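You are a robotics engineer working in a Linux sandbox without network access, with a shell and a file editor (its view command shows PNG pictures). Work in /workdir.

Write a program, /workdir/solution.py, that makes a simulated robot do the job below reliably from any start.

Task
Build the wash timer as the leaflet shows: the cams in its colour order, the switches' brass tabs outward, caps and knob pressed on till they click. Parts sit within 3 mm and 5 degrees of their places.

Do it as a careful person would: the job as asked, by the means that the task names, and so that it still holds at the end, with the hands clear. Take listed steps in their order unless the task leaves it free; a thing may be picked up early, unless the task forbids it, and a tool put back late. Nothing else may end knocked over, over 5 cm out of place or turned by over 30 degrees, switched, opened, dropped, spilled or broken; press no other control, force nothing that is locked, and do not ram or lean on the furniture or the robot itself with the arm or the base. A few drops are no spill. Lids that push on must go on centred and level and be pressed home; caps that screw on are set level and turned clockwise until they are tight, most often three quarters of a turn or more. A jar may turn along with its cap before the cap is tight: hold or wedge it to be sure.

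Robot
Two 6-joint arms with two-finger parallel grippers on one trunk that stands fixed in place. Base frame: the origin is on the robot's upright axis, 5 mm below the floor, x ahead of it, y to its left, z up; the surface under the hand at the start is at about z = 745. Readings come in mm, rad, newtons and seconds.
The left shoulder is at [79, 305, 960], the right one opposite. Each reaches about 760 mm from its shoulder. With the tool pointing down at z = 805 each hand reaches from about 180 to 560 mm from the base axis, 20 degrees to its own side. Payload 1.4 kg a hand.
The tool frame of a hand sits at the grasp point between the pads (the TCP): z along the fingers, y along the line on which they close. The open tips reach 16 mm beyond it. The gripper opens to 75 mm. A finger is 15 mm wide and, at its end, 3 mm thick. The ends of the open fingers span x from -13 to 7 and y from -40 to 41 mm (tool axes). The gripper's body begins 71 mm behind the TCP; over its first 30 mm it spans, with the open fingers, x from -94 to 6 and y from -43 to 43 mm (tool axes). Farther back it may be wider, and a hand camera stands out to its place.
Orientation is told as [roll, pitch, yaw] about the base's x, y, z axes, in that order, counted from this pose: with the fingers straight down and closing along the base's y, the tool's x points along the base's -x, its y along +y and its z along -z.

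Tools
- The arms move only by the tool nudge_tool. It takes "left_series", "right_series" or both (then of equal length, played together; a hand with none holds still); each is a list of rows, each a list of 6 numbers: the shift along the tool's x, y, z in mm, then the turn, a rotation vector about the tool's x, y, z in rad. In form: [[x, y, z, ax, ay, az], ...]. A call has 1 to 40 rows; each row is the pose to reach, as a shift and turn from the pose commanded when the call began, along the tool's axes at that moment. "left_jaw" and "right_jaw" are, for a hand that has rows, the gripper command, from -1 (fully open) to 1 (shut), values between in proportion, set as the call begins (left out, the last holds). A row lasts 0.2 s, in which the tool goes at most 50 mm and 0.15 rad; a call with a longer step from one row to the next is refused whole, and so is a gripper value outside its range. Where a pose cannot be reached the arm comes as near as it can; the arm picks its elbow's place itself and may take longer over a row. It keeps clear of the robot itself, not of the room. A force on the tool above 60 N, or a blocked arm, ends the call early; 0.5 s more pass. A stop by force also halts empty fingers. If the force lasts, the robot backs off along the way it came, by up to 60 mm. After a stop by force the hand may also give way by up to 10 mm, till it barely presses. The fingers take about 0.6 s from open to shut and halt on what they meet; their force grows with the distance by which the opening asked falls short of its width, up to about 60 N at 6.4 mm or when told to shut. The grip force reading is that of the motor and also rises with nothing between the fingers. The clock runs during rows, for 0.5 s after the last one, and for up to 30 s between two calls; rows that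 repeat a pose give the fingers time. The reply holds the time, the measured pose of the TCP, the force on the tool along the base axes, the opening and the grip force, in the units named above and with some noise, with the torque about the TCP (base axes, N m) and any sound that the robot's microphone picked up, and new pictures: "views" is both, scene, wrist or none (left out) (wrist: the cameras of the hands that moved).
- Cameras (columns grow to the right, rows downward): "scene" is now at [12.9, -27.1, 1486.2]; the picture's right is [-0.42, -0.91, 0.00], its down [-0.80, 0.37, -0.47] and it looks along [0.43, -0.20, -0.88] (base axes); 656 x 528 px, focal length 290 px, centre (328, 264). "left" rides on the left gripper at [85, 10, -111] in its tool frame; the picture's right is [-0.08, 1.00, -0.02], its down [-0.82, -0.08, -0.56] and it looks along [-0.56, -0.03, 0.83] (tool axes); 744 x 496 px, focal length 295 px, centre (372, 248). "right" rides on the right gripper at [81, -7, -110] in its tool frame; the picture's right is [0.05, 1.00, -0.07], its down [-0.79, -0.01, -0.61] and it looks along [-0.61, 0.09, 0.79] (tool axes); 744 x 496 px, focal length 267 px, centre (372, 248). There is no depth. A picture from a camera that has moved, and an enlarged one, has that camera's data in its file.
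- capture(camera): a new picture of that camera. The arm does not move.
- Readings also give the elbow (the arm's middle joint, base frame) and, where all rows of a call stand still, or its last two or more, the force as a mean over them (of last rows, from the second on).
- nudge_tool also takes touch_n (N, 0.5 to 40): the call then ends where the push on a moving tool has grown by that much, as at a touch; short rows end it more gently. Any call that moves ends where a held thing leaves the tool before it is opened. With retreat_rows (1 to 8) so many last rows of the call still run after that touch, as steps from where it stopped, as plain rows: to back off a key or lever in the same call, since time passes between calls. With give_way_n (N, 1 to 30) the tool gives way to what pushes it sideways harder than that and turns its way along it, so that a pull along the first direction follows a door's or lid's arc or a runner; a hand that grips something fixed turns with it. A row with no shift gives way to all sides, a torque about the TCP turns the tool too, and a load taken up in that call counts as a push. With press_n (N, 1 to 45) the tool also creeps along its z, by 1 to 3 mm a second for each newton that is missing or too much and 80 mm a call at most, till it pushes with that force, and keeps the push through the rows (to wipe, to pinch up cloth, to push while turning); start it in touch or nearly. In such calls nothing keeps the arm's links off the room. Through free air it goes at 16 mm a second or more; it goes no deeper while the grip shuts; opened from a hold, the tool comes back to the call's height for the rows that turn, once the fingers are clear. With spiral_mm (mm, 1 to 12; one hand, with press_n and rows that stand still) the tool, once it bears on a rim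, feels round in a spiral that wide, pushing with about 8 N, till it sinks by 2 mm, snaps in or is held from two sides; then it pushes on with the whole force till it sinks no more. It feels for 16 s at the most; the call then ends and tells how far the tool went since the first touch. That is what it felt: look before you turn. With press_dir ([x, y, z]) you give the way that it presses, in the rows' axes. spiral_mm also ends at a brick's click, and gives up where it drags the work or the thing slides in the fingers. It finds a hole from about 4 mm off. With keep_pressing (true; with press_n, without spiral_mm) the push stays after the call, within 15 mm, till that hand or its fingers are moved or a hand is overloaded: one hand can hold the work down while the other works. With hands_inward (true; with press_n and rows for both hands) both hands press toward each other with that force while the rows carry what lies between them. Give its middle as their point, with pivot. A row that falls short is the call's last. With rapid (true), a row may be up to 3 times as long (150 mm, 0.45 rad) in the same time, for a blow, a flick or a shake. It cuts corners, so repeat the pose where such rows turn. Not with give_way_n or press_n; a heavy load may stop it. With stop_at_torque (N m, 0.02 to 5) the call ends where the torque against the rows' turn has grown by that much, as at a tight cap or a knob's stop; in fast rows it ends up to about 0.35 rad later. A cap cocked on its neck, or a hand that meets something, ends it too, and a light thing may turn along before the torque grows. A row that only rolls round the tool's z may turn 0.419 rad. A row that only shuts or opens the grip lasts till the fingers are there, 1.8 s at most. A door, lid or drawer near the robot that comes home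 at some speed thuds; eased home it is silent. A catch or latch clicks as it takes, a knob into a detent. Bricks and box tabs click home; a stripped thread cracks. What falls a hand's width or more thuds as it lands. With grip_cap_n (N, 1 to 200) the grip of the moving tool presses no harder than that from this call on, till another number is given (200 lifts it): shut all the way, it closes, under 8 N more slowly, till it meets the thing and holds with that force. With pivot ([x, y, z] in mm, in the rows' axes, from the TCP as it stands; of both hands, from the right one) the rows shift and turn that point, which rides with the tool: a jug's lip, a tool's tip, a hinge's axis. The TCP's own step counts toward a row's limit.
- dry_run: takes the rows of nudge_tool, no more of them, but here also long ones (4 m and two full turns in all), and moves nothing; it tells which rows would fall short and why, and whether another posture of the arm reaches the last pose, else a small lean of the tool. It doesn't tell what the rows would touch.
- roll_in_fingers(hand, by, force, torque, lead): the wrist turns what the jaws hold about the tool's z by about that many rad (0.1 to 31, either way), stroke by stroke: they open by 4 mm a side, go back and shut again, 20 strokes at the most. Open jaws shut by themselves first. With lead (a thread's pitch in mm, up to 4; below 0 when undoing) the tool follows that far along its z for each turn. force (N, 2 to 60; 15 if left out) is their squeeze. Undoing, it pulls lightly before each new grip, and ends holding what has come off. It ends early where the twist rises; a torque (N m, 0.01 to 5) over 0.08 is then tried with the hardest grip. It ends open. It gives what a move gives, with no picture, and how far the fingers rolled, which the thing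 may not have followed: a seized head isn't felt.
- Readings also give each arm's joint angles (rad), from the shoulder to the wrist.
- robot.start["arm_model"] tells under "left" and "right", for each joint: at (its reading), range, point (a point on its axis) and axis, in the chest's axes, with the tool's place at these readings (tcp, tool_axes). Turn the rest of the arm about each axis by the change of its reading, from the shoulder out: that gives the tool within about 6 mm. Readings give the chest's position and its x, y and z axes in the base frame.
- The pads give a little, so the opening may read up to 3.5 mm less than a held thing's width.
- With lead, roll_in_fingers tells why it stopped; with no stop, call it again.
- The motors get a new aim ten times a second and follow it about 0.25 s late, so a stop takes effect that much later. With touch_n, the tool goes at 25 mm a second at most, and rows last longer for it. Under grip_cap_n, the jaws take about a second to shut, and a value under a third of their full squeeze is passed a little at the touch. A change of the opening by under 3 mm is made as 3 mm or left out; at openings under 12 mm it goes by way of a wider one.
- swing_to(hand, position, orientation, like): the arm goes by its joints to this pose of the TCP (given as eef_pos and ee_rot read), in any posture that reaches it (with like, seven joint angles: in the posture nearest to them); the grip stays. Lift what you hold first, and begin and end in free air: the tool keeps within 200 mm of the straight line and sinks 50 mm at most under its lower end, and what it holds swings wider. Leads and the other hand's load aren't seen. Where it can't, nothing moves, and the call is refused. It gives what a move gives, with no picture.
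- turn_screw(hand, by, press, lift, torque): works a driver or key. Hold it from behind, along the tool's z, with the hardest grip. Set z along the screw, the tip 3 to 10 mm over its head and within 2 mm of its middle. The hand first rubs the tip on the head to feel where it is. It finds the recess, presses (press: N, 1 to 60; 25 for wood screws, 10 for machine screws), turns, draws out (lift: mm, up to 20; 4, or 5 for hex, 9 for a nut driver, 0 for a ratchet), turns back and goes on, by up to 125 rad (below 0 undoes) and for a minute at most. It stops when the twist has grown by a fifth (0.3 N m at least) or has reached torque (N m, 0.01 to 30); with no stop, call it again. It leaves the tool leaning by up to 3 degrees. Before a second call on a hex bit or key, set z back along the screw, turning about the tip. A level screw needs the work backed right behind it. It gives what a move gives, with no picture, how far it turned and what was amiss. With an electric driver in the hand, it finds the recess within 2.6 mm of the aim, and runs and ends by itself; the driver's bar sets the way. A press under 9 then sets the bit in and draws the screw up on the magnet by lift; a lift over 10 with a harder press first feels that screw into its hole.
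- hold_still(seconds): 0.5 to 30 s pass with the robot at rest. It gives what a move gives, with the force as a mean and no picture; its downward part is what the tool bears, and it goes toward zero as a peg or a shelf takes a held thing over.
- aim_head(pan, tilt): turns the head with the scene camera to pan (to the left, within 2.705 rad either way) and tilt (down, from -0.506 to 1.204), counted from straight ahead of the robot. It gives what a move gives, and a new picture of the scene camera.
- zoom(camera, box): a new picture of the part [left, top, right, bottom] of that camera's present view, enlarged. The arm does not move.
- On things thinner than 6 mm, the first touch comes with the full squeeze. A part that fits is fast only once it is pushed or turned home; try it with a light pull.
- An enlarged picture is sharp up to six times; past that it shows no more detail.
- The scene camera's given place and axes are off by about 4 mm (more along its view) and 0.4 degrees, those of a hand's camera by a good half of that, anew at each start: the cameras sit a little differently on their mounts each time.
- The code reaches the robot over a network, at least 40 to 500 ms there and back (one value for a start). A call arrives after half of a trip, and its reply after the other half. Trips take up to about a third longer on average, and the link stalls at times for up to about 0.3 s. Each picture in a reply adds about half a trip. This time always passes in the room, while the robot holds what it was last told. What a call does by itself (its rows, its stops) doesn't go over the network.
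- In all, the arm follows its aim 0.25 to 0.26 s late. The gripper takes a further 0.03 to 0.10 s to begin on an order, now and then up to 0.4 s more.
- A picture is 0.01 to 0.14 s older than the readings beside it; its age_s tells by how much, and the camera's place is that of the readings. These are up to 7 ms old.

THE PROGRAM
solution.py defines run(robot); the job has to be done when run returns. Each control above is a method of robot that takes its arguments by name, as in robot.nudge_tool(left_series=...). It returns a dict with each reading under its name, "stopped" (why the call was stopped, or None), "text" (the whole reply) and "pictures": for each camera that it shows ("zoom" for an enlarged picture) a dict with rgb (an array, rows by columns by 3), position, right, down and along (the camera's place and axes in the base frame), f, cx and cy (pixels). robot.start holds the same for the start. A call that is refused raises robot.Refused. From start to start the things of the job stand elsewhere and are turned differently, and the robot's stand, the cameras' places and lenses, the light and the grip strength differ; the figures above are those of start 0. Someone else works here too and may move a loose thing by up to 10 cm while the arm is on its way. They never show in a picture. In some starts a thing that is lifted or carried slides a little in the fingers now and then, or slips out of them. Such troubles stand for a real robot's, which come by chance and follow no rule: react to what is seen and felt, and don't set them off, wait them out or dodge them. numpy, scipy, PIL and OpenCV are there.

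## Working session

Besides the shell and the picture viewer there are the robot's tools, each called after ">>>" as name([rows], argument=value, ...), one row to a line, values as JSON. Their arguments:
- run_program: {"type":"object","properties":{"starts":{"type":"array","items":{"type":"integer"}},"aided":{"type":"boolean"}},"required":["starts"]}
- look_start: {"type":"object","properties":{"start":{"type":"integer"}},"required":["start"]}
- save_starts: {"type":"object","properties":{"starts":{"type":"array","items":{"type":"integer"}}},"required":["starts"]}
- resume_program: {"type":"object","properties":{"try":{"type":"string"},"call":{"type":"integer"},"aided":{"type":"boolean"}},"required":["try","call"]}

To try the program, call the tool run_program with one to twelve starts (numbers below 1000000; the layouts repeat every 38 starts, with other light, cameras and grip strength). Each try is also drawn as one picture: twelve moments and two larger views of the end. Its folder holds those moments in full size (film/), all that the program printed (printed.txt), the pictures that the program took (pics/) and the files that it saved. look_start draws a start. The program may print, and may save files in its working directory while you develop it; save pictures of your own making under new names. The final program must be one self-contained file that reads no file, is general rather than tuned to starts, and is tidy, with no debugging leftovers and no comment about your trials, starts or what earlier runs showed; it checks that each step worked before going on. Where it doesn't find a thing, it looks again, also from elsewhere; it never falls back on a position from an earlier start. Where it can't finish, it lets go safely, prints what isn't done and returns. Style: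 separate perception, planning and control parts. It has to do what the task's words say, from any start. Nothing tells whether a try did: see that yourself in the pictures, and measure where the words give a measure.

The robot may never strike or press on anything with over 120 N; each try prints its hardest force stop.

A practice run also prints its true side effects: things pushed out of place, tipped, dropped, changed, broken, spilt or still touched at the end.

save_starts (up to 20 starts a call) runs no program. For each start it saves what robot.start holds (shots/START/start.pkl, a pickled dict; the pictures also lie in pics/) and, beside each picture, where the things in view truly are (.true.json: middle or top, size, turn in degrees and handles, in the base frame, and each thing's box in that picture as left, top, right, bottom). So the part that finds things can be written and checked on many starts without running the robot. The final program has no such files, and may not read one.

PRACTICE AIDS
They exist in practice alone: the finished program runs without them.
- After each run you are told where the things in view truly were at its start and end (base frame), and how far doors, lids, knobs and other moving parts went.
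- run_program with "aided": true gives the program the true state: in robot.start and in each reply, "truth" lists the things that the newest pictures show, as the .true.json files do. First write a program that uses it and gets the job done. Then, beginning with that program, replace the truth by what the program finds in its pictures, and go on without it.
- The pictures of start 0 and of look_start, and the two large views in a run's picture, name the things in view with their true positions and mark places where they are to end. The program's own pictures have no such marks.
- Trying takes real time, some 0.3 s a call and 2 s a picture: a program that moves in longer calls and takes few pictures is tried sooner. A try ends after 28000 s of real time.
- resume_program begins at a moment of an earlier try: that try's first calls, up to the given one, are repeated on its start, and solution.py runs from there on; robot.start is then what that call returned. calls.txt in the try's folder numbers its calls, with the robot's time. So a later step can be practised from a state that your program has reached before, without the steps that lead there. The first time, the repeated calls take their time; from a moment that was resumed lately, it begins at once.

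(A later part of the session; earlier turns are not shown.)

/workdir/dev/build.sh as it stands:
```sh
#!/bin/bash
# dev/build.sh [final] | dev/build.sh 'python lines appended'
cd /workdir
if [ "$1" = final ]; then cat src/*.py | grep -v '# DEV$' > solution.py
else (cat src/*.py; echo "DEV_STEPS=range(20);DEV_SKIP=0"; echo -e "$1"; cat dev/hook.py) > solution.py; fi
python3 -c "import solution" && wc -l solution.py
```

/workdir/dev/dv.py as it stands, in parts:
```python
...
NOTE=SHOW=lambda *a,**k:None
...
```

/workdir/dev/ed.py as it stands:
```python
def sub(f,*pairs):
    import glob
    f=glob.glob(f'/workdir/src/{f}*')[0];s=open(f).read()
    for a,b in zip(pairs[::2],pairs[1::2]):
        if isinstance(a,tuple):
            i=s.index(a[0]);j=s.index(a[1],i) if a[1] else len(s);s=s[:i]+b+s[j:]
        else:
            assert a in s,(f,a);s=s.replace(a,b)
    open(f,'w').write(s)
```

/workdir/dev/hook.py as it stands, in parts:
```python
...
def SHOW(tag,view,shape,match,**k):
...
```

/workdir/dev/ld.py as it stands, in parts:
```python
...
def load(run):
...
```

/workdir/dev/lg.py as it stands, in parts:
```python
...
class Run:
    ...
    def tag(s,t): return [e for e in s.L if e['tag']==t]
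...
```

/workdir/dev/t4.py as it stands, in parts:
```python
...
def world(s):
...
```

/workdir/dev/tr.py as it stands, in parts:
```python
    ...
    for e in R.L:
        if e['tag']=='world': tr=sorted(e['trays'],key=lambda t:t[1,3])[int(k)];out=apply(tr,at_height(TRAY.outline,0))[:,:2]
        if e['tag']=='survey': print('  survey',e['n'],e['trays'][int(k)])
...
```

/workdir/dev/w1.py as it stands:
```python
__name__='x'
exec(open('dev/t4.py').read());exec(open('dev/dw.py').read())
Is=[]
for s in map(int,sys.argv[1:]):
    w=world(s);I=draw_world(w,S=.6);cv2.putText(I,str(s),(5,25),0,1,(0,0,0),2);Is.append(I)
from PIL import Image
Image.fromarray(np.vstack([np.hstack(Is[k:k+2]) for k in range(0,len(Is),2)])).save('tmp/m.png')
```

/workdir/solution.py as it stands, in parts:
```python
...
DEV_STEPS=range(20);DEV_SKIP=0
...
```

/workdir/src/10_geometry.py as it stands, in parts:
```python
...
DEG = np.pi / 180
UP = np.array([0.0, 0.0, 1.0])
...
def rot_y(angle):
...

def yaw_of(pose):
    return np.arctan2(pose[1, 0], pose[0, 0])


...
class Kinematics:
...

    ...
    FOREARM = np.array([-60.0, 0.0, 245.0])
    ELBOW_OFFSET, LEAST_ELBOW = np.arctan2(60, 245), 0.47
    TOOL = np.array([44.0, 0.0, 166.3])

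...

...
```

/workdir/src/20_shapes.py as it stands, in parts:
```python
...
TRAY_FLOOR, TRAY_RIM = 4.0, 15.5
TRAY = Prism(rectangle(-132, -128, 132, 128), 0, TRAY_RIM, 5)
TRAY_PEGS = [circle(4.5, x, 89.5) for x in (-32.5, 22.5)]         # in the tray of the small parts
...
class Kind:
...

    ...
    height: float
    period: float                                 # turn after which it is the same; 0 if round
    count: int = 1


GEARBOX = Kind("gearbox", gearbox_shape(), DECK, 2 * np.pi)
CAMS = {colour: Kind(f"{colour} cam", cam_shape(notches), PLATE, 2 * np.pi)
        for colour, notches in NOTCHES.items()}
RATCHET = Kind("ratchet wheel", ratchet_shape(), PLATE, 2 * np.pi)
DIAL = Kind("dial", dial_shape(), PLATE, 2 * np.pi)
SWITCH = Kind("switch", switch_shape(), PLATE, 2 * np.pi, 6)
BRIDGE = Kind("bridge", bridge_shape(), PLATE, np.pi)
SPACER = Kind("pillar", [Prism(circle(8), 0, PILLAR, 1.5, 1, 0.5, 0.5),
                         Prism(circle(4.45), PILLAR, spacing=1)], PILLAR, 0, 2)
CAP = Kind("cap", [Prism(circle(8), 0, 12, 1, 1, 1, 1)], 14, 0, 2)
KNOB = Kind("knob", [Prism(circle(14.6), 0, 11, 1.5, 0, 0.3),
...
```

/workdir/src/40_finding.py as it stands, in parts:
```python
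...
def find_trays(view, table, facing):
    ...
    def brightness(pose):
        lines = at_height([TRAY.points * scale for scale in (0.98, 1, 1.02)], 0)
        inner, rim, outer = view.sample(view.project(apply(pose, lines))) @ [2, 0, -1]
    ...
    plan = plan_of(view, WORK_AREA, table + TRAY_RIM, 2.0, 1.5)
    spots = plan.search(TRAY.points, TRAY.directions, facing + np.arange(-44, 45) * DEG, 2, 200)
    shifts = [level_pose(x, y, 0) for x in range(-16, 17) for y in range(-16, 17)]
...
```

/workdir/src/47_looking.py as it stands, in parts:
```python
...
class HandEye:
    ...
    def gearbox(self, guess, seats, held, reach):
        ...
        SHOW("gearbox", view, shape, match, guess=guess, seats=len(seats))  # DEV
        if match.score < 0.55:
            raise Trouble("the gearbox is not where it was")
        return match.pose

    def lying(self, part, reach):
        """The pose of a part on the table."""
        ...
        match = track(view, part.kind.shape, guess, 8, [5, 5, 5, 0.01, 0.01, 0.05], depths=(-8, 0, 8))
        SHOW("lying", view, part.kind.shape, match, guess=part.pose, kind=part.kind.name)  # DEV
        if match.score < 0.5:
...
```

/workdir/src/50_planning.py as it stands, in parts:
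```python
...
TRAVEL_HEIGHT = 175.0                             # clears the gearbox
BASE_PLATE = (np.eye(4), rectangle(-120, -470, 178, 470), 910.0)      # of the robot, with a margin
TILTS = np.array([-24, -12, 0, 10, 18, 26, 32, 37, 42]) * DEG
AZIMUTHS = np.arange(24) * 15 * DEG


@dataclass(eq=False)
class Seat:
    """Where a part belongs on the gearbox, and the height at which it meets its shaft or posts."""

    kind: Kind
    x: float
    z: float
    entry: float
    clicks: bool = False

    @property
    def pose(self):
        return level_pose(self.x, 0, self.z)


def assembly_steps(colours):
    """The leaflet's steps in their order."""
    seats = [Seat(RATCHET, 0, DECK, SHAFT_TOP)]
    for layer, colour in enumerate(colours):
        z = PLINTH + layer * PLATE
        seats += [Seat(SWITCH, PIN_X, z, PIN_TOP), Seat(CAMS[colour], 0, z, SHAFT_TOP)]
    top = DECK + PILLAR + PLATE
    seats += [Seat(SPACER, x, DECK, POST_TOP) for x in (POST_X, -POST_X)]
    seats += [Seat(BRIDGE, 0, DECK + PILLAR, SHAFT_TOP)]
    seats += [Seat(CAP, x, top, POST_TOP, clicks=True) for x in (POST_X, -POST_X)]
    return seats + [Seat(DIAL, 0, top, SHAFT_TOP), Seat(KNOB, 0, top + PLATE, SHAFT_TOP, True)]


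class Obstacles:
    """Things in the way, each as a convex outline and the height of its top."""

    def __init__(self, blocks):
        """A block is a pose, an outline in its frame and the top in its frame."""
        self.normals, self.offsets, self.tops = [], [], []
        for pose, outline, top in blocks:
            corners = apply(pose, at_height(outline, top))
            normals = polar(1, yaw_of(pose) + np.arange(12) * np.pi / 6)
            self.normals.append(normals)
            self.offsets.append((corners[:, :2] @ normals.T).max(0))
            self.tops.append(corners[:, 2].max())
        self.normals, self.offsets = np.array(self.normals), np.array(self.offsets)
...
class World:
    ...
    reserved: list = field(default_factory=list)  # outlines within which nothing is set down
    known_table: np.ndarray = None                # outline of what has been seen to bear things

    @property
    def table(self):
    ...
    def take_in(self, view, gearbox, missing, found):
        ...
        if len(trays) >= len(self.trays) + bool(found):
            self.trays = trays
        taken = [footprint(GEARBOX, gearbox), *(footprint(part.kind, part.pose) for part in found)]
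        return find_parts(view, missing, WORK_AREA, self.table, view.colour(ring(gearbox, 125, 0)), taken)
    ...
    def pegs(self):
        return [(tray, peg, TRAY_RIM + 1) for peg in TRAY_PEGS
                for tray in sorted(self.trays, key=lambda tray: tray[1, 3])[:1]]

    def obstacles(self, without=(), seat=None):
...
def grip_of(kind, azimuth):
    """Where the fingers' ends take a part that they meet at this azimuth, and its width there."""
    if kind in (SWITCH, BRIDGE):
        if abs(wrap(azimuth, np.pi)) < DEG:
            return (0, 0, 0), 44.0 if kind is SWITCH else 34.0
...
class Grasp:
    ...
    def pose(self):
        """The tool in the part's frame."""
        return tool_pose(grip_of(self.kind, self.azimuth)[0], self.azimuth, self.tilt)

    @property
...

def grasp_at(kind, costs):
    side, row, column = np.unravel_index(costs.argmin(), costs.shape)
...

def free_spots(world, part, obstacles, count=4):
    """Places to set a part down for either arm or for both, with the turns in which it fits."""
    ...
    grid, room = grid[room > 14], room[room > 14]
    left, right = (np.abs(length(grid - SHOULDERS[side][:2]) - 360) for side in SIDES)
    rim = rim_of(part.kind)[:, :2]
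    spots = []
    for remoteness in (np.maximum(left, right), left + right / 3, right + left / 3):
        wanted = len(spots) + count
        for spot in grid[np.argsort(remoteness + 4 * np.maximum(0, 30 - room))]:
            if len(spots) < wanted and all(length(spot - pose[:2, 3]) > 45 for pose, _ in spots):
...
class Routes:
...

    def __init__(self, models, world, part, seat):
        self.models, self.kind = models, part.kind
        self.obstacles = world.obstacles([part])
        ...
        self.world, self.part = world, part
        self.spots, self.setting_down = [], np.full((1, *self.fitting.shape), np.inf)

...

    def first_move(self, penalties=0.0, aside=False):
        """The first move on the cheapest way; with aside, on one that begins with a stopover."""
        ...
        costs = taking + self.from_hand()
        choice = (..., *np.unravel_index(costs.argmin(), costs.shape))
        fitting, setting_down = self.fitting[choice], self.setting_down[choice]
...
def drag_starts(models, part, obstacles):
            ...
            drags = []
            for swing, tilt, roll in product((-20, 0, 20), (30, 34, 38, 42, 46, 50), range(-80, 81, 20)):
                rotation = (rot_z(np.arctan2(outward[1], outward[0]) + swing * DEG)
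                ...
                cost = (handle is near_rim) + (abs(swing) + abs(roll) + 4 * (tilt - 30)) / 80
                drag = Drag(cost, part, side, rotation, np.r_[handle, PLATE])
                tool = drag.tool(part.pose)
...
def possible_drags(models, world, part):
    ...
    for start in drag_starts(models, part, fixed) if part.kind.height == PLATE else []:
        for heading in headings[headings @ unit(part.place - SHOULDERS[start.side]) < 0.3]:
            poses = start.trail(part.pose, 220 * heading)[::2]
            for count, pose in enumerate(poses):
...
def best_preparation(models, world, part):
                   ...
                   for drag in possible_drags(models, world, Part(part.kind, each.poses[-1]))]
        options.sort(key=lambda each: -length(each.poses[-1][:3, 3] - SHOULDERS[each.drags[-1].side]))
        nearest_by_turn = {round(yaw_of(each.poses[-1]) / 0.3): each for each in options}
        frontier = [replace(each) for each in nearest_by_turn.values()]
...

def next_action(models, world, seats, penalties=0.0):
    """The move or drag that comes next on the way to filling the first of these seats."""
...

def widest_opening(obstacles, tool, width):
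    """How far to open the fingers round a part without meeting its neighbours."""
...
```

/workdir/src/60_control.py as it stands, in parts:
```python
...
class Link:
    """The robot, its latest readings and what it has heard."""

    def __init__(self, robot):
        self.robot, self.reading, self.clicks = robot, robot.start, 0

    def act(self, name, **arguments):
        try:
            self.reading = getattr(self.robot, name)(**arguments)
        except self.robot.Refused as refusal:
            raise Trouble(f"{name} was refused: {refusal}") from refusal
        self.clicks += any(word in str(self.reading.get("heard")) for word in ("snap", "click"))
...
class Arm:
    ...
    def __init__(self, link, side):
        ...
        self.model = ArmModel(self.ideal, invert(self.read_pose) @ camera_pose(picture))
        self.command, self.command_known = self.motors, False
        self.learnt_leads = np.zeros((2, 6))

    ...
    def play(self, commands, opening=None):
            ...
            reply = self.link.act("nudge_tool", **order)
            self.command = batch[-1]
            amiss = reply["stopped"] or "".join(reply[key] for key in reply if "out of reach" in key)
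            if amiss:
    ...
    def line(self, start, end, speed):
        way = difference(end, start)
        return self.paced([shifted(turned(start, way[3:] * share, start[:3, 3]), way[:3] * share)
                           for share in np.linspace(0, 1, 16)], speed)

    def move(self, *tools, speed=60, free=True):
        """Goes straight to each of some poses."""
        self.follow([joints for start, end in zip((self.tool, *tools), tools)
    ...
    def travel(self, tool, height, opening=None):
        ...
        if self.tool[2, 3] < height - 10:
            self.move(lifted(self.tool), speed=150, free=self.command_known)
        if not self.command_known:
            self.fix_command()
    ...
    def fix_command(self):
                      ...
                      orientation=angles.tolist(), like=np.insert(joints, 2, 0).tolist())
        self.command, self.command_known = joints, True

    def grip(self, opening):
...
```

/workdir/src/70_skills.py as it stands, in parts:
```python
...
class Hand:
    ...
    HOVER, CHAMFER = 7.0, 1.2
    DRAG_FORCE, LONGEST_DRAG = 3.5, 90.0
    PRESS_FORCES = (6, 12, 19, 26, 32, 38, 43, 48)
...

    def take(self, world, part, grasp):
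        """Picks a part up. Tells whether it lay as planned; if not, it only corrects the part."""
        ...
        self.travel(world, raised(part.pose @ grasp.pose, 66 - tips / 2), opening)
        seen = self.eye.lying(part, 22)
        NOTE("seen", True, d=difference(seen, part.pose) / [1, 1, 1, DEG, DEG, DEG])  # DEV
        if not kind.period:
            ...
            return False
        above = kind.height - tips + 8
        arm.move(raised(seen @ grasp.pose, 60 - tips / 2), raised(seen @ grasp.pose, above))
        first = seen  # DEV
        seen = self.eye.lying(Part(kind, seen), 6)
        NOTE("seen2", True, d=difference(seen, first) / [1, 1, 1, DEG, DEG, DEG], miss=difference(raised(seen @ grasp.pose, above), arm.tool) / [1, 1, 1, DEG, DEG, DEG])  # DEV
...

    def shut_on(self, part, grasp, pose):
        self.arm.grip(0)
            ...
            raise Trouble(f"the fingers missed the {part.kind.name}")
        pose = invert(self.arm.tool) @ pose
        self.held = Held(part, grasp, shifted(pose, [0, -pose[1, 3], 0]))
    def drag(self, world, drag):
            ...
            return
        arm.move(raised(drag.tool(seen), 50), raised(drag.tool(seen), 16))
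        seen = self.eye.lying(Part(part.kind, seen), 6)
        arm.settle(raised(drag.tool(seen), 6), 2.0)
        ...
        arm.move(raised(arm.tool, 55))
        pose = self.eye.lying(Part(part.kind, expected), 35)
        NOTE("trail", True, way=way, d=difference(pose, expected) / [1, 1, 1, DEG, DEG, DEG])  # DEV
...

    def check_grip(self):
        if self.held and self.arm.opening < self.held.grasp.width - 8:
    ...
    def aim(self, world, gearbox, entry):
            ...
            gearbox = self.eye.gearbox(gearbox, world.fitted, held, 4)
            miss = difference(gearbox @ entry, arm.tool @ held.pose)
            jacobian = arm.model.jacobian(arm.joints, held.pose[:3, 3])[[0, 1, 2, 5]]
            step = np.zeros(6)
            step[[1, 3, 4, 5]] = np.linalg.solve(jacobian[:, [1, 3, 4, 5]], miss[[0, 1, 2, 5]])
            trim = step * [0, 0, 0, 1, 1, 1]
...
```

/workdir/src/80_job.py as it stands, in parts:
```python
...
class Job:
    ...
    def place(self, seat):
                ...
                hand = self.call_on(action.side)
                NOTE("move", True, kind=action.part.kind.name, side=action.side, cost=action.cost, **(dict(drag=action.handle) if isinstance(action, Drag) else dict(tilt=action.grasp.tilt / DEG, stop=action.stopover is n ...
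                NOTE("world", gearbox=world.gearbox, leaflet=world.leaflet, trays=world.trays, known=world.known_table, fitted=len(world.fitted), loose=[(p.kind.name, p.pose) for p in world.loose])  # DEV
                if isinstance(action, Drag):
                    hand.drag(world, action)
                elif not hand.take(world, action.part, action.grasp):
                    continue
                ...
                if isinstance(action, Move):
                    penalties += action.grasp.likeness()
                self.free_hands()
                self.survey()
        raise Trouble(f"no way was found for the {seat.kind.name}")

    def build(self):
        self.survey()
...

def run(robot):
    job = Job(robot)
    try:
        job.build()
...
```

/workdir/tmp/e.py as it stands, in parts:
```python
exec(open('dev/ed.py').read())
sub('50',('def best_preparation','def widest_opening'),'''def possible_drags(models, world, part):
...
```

View /workdir/tmp/m.png

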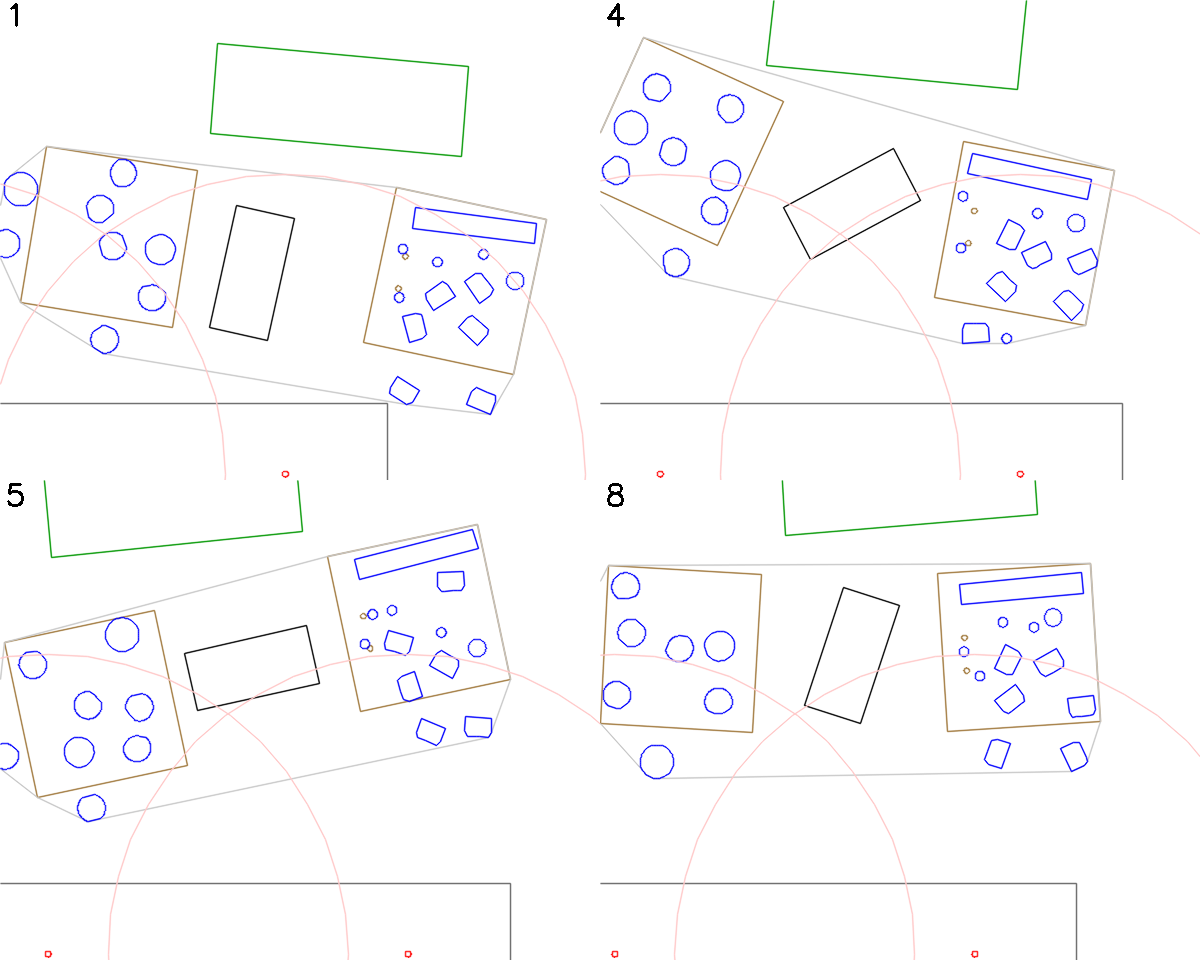

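```bash
cd /workdir
cat > dev/q1.py <<'EOF'
exec(open('dev/lg.py').read())
T=[];S=[];Lw=[]
for n in ['013:%d'%s for s in (0,13,14,19)]+['014:%d'%s for s in (1,2,3,6,7,9,11,12)]:
    r=Run(n)
    T+=[(length(e['miss'][3:5]),np.abs(e['trim'][:2]).max(),abs(e['trim'][2]),length(e['miss'][:2])) for e in r.tag('aim')]
    S+=[(length(e['d'][:2]),abs(e['d'][2])) for e in r.tag('seen')]
    Lw+=[e['at'][2] for e in r.tag('lowered')]
q=[50,90,97,99,100]
print('aim tilt,trim45,trim6,lat',np.percentile(T,q,axis=0).T);print('seen',np.percentile(S,q,axis=0).T);print('lowered',np.percentile(Lw,[0,5]+q))
__name__='x';exec(open('dev/t4.py').read())
w=world(5);o=w.obstacles();t=time.time();grasp_costs(M,RATCHET,w.gearbox,o,90);print(time.time()-t);t=time.time();w.obstacles();print(time.time()-t)
EOF
python3 dev/q1.py; grep -n "gearbox move\|drag" dev/e4.py | head
```

```text
aim tilt,trim45,trim6,lat [[0.47 1.1  1.59 2.07 2.97]
 [0.26 0.62 0.82 1.05 2.02]
 [0.08 0.23 0.33 0.43 1.29]
 [1.47 3.21 4.13 4.71 7.26]]
seen [[ 3.43  7.2   9.48 15.32 18.86]
 [ 1.41  3.93  5.46  6.2   7.78]]
lowered [-8.6  -1.42  0.14  1.18  2.54  3.65 10.58]
0.05753779411315918
0.002061605453491211
```

View /workdir/runs/014_start5/pics/000_scene.png

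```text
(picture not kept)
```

```bash
cd /workdir && cp -r src tmp/src_014 && cat > tmp/e1.py <<'EOF'
exec(open('dev/ed.py').read())
sub('10','np.arctan2(60, 245), 0.47','np.arctan2(60, 245), 0.58')
sub('20','TRAY = Prism(rectangle(-132, -128, 132, 128), 0, TRAY_RIM, 5)','RIM = Prism(rectangle(-132, -128, 132, 128), 0, TRAY_RIM, 5)',
 '''    period: float                                 # turn after which it is the same; 0 if round
    count: int = 1
''','''    period: float                                 # turn after which it is the same; 0 if round
''','GEARBOX = Kind("gearbox", gearbox_shape(), DECK, 2 * np.pi)\n','GEARBOX = Kind("gearbox", gearbox_shape(), DECK, 2 * np.pi)\nTRAY = Kind("tray", [RIM], TRAY_RIM, np.pi)\n',
 'PLATE, 2 * np.pi, 6)','PLATE, 2 * np.pi)','PILLAR, 0, 2)','PILLAR, 0)','14, 0, 2)','14, 0)')
sub('40','TRAY.points','RIM.points','TRAY.directions','RIM.directions')
sub('50','TRAY.outline','RIM.outline',
 'rectangle(-120, -470, 178, 470), 910.0)      #','rectangle(-120, -442, 170, 442), 905.0)      #',
 'np.array([-24, -12, 0,','np.array([-34, -24, -12, 0,',
 'AZIMUTHS = np.arange(24) * 15 * DEG\n','''AZIMUTHS = np.arange(24) * 15 * DEG
RIM_HANDLES = [level_pose(-132, 0, 0, np.pi / 2), level_pose(-80, -128, 0), level_pose(-80, 128, 0)]
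''',
 '''    known_table: np.ndarray = None                # outline of what has been seen to bear things
''','''    known_table: np.ndarray = None                # outline of what has been seen to bear things
    slid: np.ndarray = field(default_factory=lambda: np.eye(4))       # the gearbox, by the robot
''',
 '''        return [apply(tray, at_height(RIM.outline, 0))[:, :2] for tray in self.trays]
''','''        return [footprint(TRAY, tray) for tray in self.trays]
''',
 '''            self.trays = trays
''','''            self.trays = sorted(trays, key=lambda tray: tray[1, 3])
''',
 '''        return [(tray, peg, TRAY_RIM + 1) for peg in TRAY_PEGS
                for tray in sorted(self.trays, key=lambda tray: tray[1, 3])[:1]]
''','''        return [(tray, peg, TRAY_RIM + 1) for tray in self.trays[:1] for peg in TRAY_PEGS]
''',
 ('    if kind in (SWITCH, BRIDGE):\n        if abs','\n\n@dataclass\nclass Grasp'),
'''    if kind in (SWITCH, BRIDGE, TRAY) and abs(wrap(azimuth, np.pi)) > DEG:
        return None
    return {SWITCH: (0, 44), BRIDGE: (0, 34), RATCHET: (0, 50), DIAL: (0, 56), SPACER: (34, 16),
            CAP: (2.5, 16), KNOB: (4, 30), GEARBOX: (106, 10), TRAY: (6, 5)}.get(kind, (0, 46))
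''',
 '''"""Where the fingers' ends take a part that they meet at this azimuth, and its width there."""''',
 '''"""The height at which the fingers' ends take a thing from this azimuth, and its width."""''',
 'return tool_pose(grip_of(self.kind, self.azimuth)[0], self.azimuth, self.tilt)\n','''return tool_pose(UP * self.height, self.azimuth, self.tilt)

    @property
    def height(self):
        return grip_of(self.kind, self.azimuth)[0]
''',
 '''def grasp_at(kind, costs):''','''def fitting_costs(models, world, seat, without=()):
    """Cost of each grasp for putting a part on its seat, which a steep tilt makes harder."""
    steep = np.maximum(0, np.abs(TILTS[:, None] / DEG - 5) - 5) ** 2 / 70
    return steep + grasp_costs(models, seat.kind, world.gearbox @ seat.pose,
                               world.obstacles(without, seat), seat.entry - seat.z + 10)


def grasp_at(kind, costs):''',
 ('    def __init__(self, models, world, part, seat):\n        self.models, self.kind','        self.spots, self.setting_down = []'),
'''    def __init__(self, models, world, part, seat, penalties):
        self.models, self.world, self.part, self.kind = models, world, part, part.kind
        self.obstacles = world.obstacles([part])
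        self.taking = grasp_costs(models, self.kind, part.pose, self.obstacles) + penalties
        self.fitting = by_turn(fitting_costs(models, world, seat, [part]))
        self.fitting[np.abs(wrap(AZIMUTHS, self.kind.period or AZIMUTHS[1])) > DEG] = np.inf
''',
 ('    def first_move(self, penalties','        choice = ('),
'''    def first_move(self, aside=False):
        """The first move on the cheapest way; with aside, on one that begins with a stopover."""
        at_best = self.taking.min() + self.fitting.min() + self.STOPOVER_COST
        if aside or (self.taking + self.from_hand()).min() > at_best:
            self.add_stopovers()
        if aside:
            self.fitting[:] = np.inf
        costs = self.taking + self.from_hand()
''',
 ('            for swing, tilt, roll in product((-20, 0, 20)','                drag = Drag(cost'),
'''            for swing, tilt, roll in product((-20, 0, 20), (-30, -15, 10, *range(30, 51, 4)),
                                             range(-80, 81, 20)):
                rotation = (rot_z(np.arctan2(outward[1], outward[0]) + swing * DEG)
                            @ rot_y(np.pi - tilt * DEG) @ rot_z(roll * DEG))
                cost = (handle is near_rim) + (abs(swing) + abs(roll)) / 80 + min(1, abs(tilt - 30) / 20)
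''',
 '''        for heading in headings[headings @ unit(part.place - SHOULDERS[start.side]) < 0.3]:
''','''        outward = (part.place - SHOULDERS[start.side]) * [1, 1, 0]
        for heading in headings[(headings @ unit(outward) < 0.3) | (length(outward) < 420)]:
''',
 '''        options.sort(key=lambda each: -length(each.poses[-1][:3, 3] - SHOULDERS[each.drags[-1].side]))
''','''        options.sort(key=lambda each: -remoteness(each.poses[-1][:2, 3], each.drags[-1].side))
''',
 '''def free_spots(world,''','''def remoteness(points, side):
    """How far points on the table are from the distance at which an arm works best."""
    return np.abs(length(points - SHOULDERS[side][:2]) - 360)


def free_spots(world,''',
 'left, right = (np.abs(length(grid - SHOULDERS[side][:2]) - 360) for side in SIDES)','left, right = (remoteness(grid, side) for side in SIDES)',
 'for remoteness in (np.maximum(left','for effort in (np.maximum(left','np.argsort(remoteness + 4','np.argsort(effort + 4',
 ('def next_action(','def widest_opening'),
'''@dataclass
class Slide:
    """Hold the gearbox by its shaft or a tray by its rim, and slide it over the table."""

    cost: float
    grasp: Grasp
    start: np.ndarray                             # poses of what is held
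    goal: np.ndarray

    @property
    def side(self):
        return self.grasp.side


def out_of_place(motion, distance, angle):
    return length(motion[:2, 3]) > distance or abs(yaw_of(motion)) > angle * DEG


def gearbox_goals(world):
    """Poses to which the gearbox can slide unhindered, each with a cost for how far off it is."""
    home = world.gearbox @ invert(world.slid)
    others = replace(world, gearbox=raised(world.gearbox, -500)).obstacles()
    allowed = np.minimum(others.gaps(apply(world.gearbox, rim_of(GEARBOX))) - 1, 12)
    shifts = [(0, 0), *(polar(distance, heading * DEG) for distance in (20, 38, 65, 100, 140)
                        for heading in range(120, 241, 20))]
    for shift, turn in product(shifts, (0, -22, 22, -50, 50)):
        goal = shifted(home @ level_pose(0, 0, 0, turn * DEG), [*shift, 0])
        if distance_to(world.known_table, goal[:3, 3]) < -40 and all(
                (others.gaps(apply(pose, rim_of(GEARBOX))) >= allowed).all()
                for pose in between(world.gearbox, goal, 8)):
            way = difference(goal, world.gearbox)
            yield (length(way[:3]) / 60 + abs(way[5])
                   + 8 * out_of_place(invert(home) @ goal, 40, 23)), goal


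def gearbox_slide(models, world, seats):
    """The slide of the gearbox after which the seats are easiest to fill, if it is worth it."""
    firsts = {(seat.x, seat.kind is BRIDGE): k for k, seat in reversed(list(enumerate(seats)))}

    def effort(pose, cost, limit=np.inf):
        for k in firsts.values():
            if cost < limit:
                then = replace(world, gearbox=pose, fitted=world.fitted + seats[:k], loose=[])
                cost += min(fitting_costs(models, then, seats[k]).min(), 15 if k else np.inf)
        return cost

    def holding(pose):
        obstacles = replace(world, gearbox=pose).obstacles(seat=Seat(KNOB, 0, 0, 0))
        return grasp_costs(models, GEARBOX, pose, obstacles)

    best, here = None, holding(world.gearbox)
    limit = effort(world.gearbox, 12 * out_of_place(world.slid, 46, 27)) - 2
    for cost, goal in sorted(gearbox_goals(world), key=lambda option: option[0]):
        cost = effort(goal, cost, limit)
        if cost < limit and (costs := here + holding(goal)).min() < np.inf:
            best, limit = Slide(cost, grasp_at(GEARBOX, costs), world.gearbox, goal), cost
    return best


def tray_slide(models, world, tray, home):
    """The slide that puts a tray back."""
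    obstacles, slides = replace(world, trays=[]).obstacles(), []
    for handle in RIM_HANDLES:
        costs = sum(grasp_costs(models, TRAY, pose @ handle, obstacles) for pose in (tray, home))
        slides.append(Slide(costs.min(), grasp_at(TRAY, costs), tray @ handle, home @ handle))
    return cheapest(slides)


def cheapest(options):
    return min(options, key=lambda option: option.cost)


def next_action(models, world, seats, penalties=0.0):
    """The move, drag or slide that comes next on the way to filling the first of these seats."""
    seat = seats[0]
    routes = [Routes(models, world, part, seat, penalties)
              for part in world.loose if part.kind is seat.kind]
    if not routes:
        raise Trouble(f"the {seat.kind.name} is not in sight")
    fitting, taking = np.min([(each.fitting.min(), each.taking.min()) for each in routes], 0)
    if fitting > 3 or seat.kind is DIAL and out_of_place(world.slid, 46, 27):
        if slide := gearbox_slide(models, world, seats):
            return slide
    if taking > 2.2:
        plan = cheapest(best_preparation(models, world, each.part) for each in routes)
        worthwhile = plan.cost < 3 * taking - 1
        if worthwhile and not plan.blockers:
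            return plan.drags[0]
        for blocker in plan.blockers if worthwhile else []:
            cleared = replace(world, reserved=[*world.reserved, plan.area()])
            its_seat = next(each for each in seats if each.kind is blocker.kind)
            move = Routes(models, cleared, blocker, its_seat, penalties).first_move(aside=True)
            if move.cost < np.inf:
                return move
    move = cheapest(each.first_move() for each in routes)
    if move.cost == np.inf:
        raise Trouble(f"the {seat.kind.name} is out of reach")
    return move


''')
sub('10','''def yaw_of(pose):''','''def between(start, end, count):
    """Evenly spaced poses on the straight way from one pose to another."""
    way = difference(end, start)
    return [shifted(turned(start, way[3:] * share, start[:3, 3]), way[:3] * share)
            for share in np.linspace(0, 1, count)]


def yaw_of(pose):''')
sub('60',('        way = difference(end, start)\n        return self.paced','\n    def move('),'        return self.paced(between(start, end, 16), speed)\n',
 '''    """The robot, its latest readings and what it has heard."""
''','''    """The robot, its latest readings and joint commands, and what it has heard."""
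''',
 '''        self.robot, self.reading, self.clicks = robot, robot.start, 0
''','''        self.robot, self.reading, self.clicks = robot, robot.start, 0
        self.forget_commands()

    def forget_commands(self):
        """After a stop the robot aims both arms anew; sure holds the arms set right since."""
        self.commands, self.sure = {}, set()
''',
 '        self.command, self.command_known = self.motors, False\n        self.learnt','        self.learnt',
 '''    @property
    def joints(self):''','''    @property
    def command(self):
        return self.link.commands.get(self.side, self.motors)

    @property
    def joints(self):''',
 '            self.command = batch[-1]\n','            self.link.commands[self.side] = batch[-1]\n',
 '                self.command, self.command_known = self.motors, False\n','                self.link.forget_commands()\n',
 '''free=self.command_known)
        if not self.command_known:''','''free=self.side in self.link.sure)
        if self.side not in self.link.sure:''',
 '        self.command, self.command_known = joints, True\n','        self.link.commands[self.side] = joints\n        self.link.sure.add(self.side)\n')
sub('47',('    def lying(self, part, reach):','        SHOW("lying"'),
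'''    def lying(self, part, reach, others):
        """The pose of a part on the table, among other loose parts."""
        kind, freedom = part.kind, [5, 5, 5, 0.01, 0.01, 0.05]
        pillars = [solid for other in others if other.kind is SPACER and kind is not SPACER
                   for solid in solids_of(SPACER.shape, other.pose)]
        view = self.view(surroundings(kind, part.pose, reach + 3), pillars)
        guess = find_near(view, part, reach) if reach > 10 else part.pose
        match = track(view, kind.shape, guess, 8, freedom, depths=(-8, 0, 8))
        again = settle(view, kind, match.pose, freedom)
        match = again if again.score > match.score + 0.04 else match
''','''        if match.score < 0.55:
            raise Trouble("the gearbox''','''        if match.score < 0.47:
            raise Trouble("the gearbox''')
sub('70',('    def take(self, world, part, grasp):','        above = kind.height'),
'''    def find(self, world, part, tool_for):
        """A part's pose as this hand sees it. None if that calls for a new plan, and is noted."""
        model, seen = self.arm.model, self.eye.lying(part, 22, world.loose)
        NOTE("seen", True, d=difference(seen, part.pose) / [1, 1, 1, DEG, DEG, DEG])  # DEV
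        if not part.kind.period:
            seen = turned(seen, UP * (yaw_of(part.pose) - yaw_of(seen)), seen[:3, 3])
        off, tool = difference(seen, part.pose), tool_for(seen)
        short = length(difference(model.tool(model.joints(tool)), tool)[:3]) > 1.5
        if abs(off[5]) > 8 * DEG or length(off[:2]) > (3 if short else 12):
            part.pose = level_pose(*seen[:2, 3], part.place[2], yaw_of(seen))
            return None
        return seen

    def take(self, world, part, grasp):
        """Picks a part up. Tells whether it lay as planned; if not, it is left lying."""
        arm, kind, tips = self.arm, part.kind, grasp.height
        opening = widest_opening(world.obstacles([part]), part.pose @ grasp.pose, grasp.width)
        self.travel(world, raised(part.pose @ grasp.pose, 66 - tips / 2), opening)
        seen = self.find(world, part, lambda pose: pose @ grasp.pose)
        if seen is None:
            return False
''','self.eye.lying(Part(kind, seen), 6)','self.eye.lying(Part(kind, seen), 6, world.loose)',
 ('        seen = self.eye.lying(part, 22)\n','        arm.move(raised(drag.tool(seen), 50)'),
'''        seen = self.find(world, part, drag.tool)
        if seen is None:
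            return
''','self.eye.lying(Part(part.kind, seen), 6)','self.eye.lying(Part(part.kind, seen), 6, world.loose)',
 'Part(part.kind, expected), 35)','Part(part.kind, expected), 35, world.loose)',
 ('    def shut_on(self, part, grasp, pose):','        pose = invert(self.arm.tool) @ pose'),
'''    def shut(self, grasp):
        self.arm.grip(0)
        if not grasp.width - 8 < self.arm.opening < grasp.width + 2:
            self.arm.grip(self.arm.opening + 8)
            raise Trouble(f"the fingers missed the {grasp.kind.name}")

    def shut_on(self, part, grasp, pose):
        self.shut(grasp)
''',
 '''    def check_grip(self):''','''    def slide(self, world, slide):
        """Slides the gearbox or a tray over the table."""
        arm, grasp, pose, opening = self.arm, slide.grasp, slide.start, 36
        self.travel(world, raised(pose @ grasp.pose, 55), opening)
        if grasp.kind is GEARBOX:
            pose = self.eye.gearbox(pose, world.fitted, None, 15)
        arm.settle(raised(pose @ grasp.pose, 28), 3.0)
        arm.move(pose @ grasp.pose, speed=20, free=False)
        self.shut(grasp)
        start, end = arm.tool, slide.goal @ invert(slide.start) @ arm.tool
        pull = self.SLIDE_FORCE * unit(difference(end, start)[:3])
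        arm.follow(arm.line(start, end, 25), free=False, force=pull)
        arm.push(arm.joints, np.zeros(3))
        NOTE("slid", True, w=arm.opening, way=difference(end, start) / [1, 1, 1, DEG, DEG, DEG], miss=difference(arm.tool, end) / [1, 1, 1, DEG, DEG, DEG])  # DEV
        arm.grip(opening)
        arm.move(raised(arm.tool, 40), speed=40, free=False)

    def check_grip(self):''',
 'DRAG_FORCE, LONGEST_DRAG = 3.5, 90.0','DRAG_FORCE, SLIDE_FORCE, LONGEST_DRAG = 3.5, 1.5, 90.0',
 '''            miss = difference(gearbox @ entry, arm.tool @ held.pose)
''','''            miss = difference(gearbox @ entry, arm.tool @ held.pose)
            if length(miss[3:]) > 7 * DEG or length(miss[:2]) > 15:
                raise Trouble(f"the {held.kind.name} cannot be lined up")
''')
sub('80','''                NOTE("move", True, kind=action.part.kind.name, side=action.side, cost=action.cost, **(dict(drag=action.handle) if isinstance(action, Drag) else dict(tilt=action.grasp.tilt / DEG, stop=action.stopover is not None)))  # DEV
''','''                NOTE("move", True, kind=action.part.kind.name if hasattr(action, "part") else "SLIDE", side=action.side, cost=action.cost, **(dict(drag=action.handle) if isinstance(action, Drag) else dict(tilt=action.grasp.tilt / DEG, stop=getattr(action, "stopover", None) is not None)))  # DEV
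''','''                if isinstance(action, Drag):
                    hand.drag(world, action)
''','''                if isinstance(action, Slide):
                    hand.slide(world, action)
                    self.survey()
                    world.slid = world.slid @ invert(action.start) @ world.gearbox
                    NOTE("slid", True, total=difference(world.slid, np.eye(4)) / [1, 1, 1, DEG, DEG, DEG], miss=difference(world.gearbox, action.goal) / [1, 1, 1, DEG, DEG, DEG])  # DEV
                elif isinstance(action, Drag):
                    hand.drag(world, action)
                    penalties[:] = 0
''','''                    penalties += action.grasp.likeness()
''','''                    penalties += action.grasp.likeness()
                self.link.sure.clear()
''',('    def build(self):','\n\ndef run('),
'''    def put_trays_back(self, homes):
        """Slides back a tray that has come along with the parts that were dragged in it."""
        for _ in range(4):
            self.survey()
            strays = [(tray, home) for tray in self.world.trays for home in homes
                      if out_of_place(invert(home) @ tray, 33, 18)
                      and not out_of_place(invert(home) @ tray, 250, 180)]
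            if not strays:
                return
            slide = cheapest(tray_slide(self.models, self.world, *stray) for stray in strays)
            if slide.cost == np.inf:
                break
            self.call_on(slide.side).slide(self.world, slide)
        raise Trouble("a tray is not back in its place")

    def build(self):
        self.survey()
        tray_homes = self.world.trays
        for side in SIDES:
            self.calibrate(side)
        DEV_BEFORE(self)  # DEV
        for seat in self.steps:
            if len(self.world.fitted) >= len(DEV_STEPS): break  # DEV
            self.place(seat)
            self.world.fitted.append(seat)
        DEV_AFTER(self)  # DEV
        self.put_trays_back(tray_homes)
''')
EOF
python3 tmp/e1.py && sed -i 's/DEV_SKIP=0/DEV_BEFORE=DEV_AFTER=lambda job:None/' dev/build.sh && dev/build.sh && cat > dev/t4.py <<'EOF'
exec(open('dev/dv.py').read())
ALL=[*CAMS.values(),RATCHET,DIAL,SWITCH,BRIDGE,SPACER,CAP,KNOB];K={k.name:k for k in ALL}
M={s:ArmModel(Kinematics(s),np.eye(4)) for s in SIDES}
def world(s):
    G,lf,tr,parts=pickle.load(open('tmp/worlds.pkl','rb'))[s%100]
    A=np.eye(4)
    if s>=100:
        g=np.random.default_rng(s);A=shifted(turned(A,UP*g.uniform(-.12,.12),G[:3,3]),[g.uniform(-20,20),g.uniform(-40,40),0])
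        for _ in range(20):
            H=G@level_pose(0,0,0,g.uniform(0,7))
            if min(distance_to(footprint(TRAY,t),apply(H,rim_of(GEARBOX))).min() for t in tr)>15: G=H;break
    w=World(levelled(A@G),A@lf,sorted((A@t for t in tr),key=lambda t:t[1,3]));w.set_loose([Part(K[n],levelled(A@p)) for n,p in parts])
    if s>=100:
        for p in w.loose:
            if p.kind is not BRIDGE: p.pose=p.pose@level_pose(0,0,0,g.uniform(0,7))
    return w
def disturb(w,p,g):
    o=w.obstacles([p])
    for _ in range(200):
        d=polar(g.uniform(30,100),g.uniform(0,7));q=shifted(p.pose@level_pose(0,0,0,g.uniform(-.5,.5)),[*d,0]);q[2,3]=w.floor(q[:3,3])
        if o.distances(apply(q,rim_of(p.kind))).min()>3 and distance_to(w.known_table,q[:3,3])<20 and q[2,3]==p.pose[2,3]: p.pose=q;return
if __name__=='__main__' and 't4' in sys.argv[0]:
  for s in map(int,sys.argv[1:]):
    w=world(s);t=time.time();out=[];g=np.random.default_rng(s)
    if s>=100: M={k:ArmModel(Kinematics(k),np.eye(4),np.r_[g.normal(0,.5,6),np.zeros(15)]) for k in SIDES}
    seats=assembly_steps('red white blue yellow green orange'.split())
    while seats:
        seat=seats[0];o=seat.kind.name[:3]+':';part=None
        if s>=200 and g.random()<.3: disturb(w,[p for p in w.loose if p.kind is seat.kind][0],g)
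        for i in range(12):
            try: m=next_action(M,w,seats)
            except Trouble:
                o+='XXX';pickle.dump((w.gearbox,w.leaflet,w.trays,[(p.kind.name,p.pose) for p in w.loose],w.known_table,len(w.fitted),w.slid),open(f'tmp/x{s}_{len(w.fitted)}.pkl','wb'));break
            if isinstance(m,Slide):
                d=difference(m.goal,m.start);o+='(SLIDE%s %d %d t%d)'%(m.side[0],length(d[:3]),d[5]/DEG,m.grasp.tilt/DEG);w.slid=w.slid@invert(m.start)@m.goal;w.gearbox=m.goal;continue
            if isinstance(m,Drag):
                o+='(d%s%d t%d)'%(m.side[0],length(m.way),180-lean_of(m.rotation)/DEG);m.part.pose=m.trail(m.part.pose,m.way/np.ceil(length(m.way)/90-.01))[-1];continue
            o+=('%s%d' if m.part.kind is seat.kind else '['+m.part.kind.name[:3]+'%s%d]')%(m.side[0].upper(),round(m.grasp.tilt/DEG))+'!'*int(m.cost>6.5)
            if m.stopover is None: part=m.part;break
            m.part.pose=m.stopover
        else: o+='LOOP'
        if any(c in o for c in '([X!') or abs(m.grasp.tilt)>.4: out.append(o)
        w.loose.remove(part or [p for p in w.loose if p.kind is seat.kind][0]);w.fitted.append(seats.pop(0))
    print(s,round(time.time()-t),' '.join(out),flush=True)
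EOF
export OMP_NUM_THREADS=1 OPENBLAS_NUM_THREADS=1; python3 dev/t4.py 1 4 5 8 0 2 3 6 7 9 > tmp/a.txt 2>&1 & python3 dev/t4.py 10 11 12 13 14 15 16 17 18 19 > tmp/b.txt 2>&1; wait; cat tmp/a.txt tmp/b.txt
```

```text
2432 solution.py
1 8 
4 23 rat:(SLIDEr 37 -21 t18)L10R0 swi:(dr30 t30)R10
5 29 rat:(SLIDEr 38 -21 t26)L10R18 bri:[capR26][capR18](dr209 t50)(dr130 t38)(dr90 t30)R18
8 50 rat:(SLIDEr 140 0 t26)L18R10 gre:(dl110 t34)L26R10 swi:(dr30 t30)R10R10 bri:[capR26][capR18][knoR26](dr190 t42)(dr130 t30)R-12R10 dia:(SLIDEr 102 0 t18)L10R0
0 19 gre:(dl130 t42)L-24R10 bri:(dr30 t30)R0
2 19 bri:(dr29 t30)R0
3 7 bri:(dr50 t30)R-24R10
6 11 swi:(dr30 t30)R10 bri:[capR18](dr50 t30)R32R10
7 36 pil:(SLIDEr 37 0 t10)R26 bri:(dr50 t30)R26R10 cap:(SLIDEr 0 21 t10)R18
9 8 bri:(dr50 t30)R37R10
10 27 swi:(dr30 t30)R18 pil:(SLIDEr 37 21 t10)R18 bri:[knoR37][capR37](dr210 t42)(dr130 t30)R32R10
11 38 pil:(SLIDEl 19 -21 t10)R26R10 bri:[capR26](dr170 t34)R37L10
12 32 dia:(dl30 t50)L42L10
13 18 swi:(dr30 t30)R10R10 swi:(dr30 t30)R10
14 31 pil:(SLIDEr 38 22 t18)R32L18 bri:[knoR32][capR32](dr190 t50)(dr130 t38)(dr70 t30)R26R10
15 18 swi:(dr30 t30)R10 swi:(dr30 t30)R10 bri:(SLIDEl 38 0 t18)(dr90 t30)R18
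16 31 swi:(dr30 t30)R10R18 pil:(SLIDEr 37 0 t10)R18 bri:[capR0](dr130 t30)R32R10
17 21 pil:(SLIDEr 38 -21 t10)R10 bri:(dr90 t30)R10
18 7 bri:(dr50 t30)R-24R10
19 10 swi:(dr30 t30)R10 bri:(dr30 t30)R10
```

```bash
cd /workdir
dev/build.sh 'DEV_STEPS=[0]\nDEV_AFTER=lambda job: job.put_trays_back([shifted(t@level_pose(0,0,0,.12),[15,45*s,0]) for t,s in zip(job.world.trays,(-1,1))])'
```

```text
2433 solution.py
```

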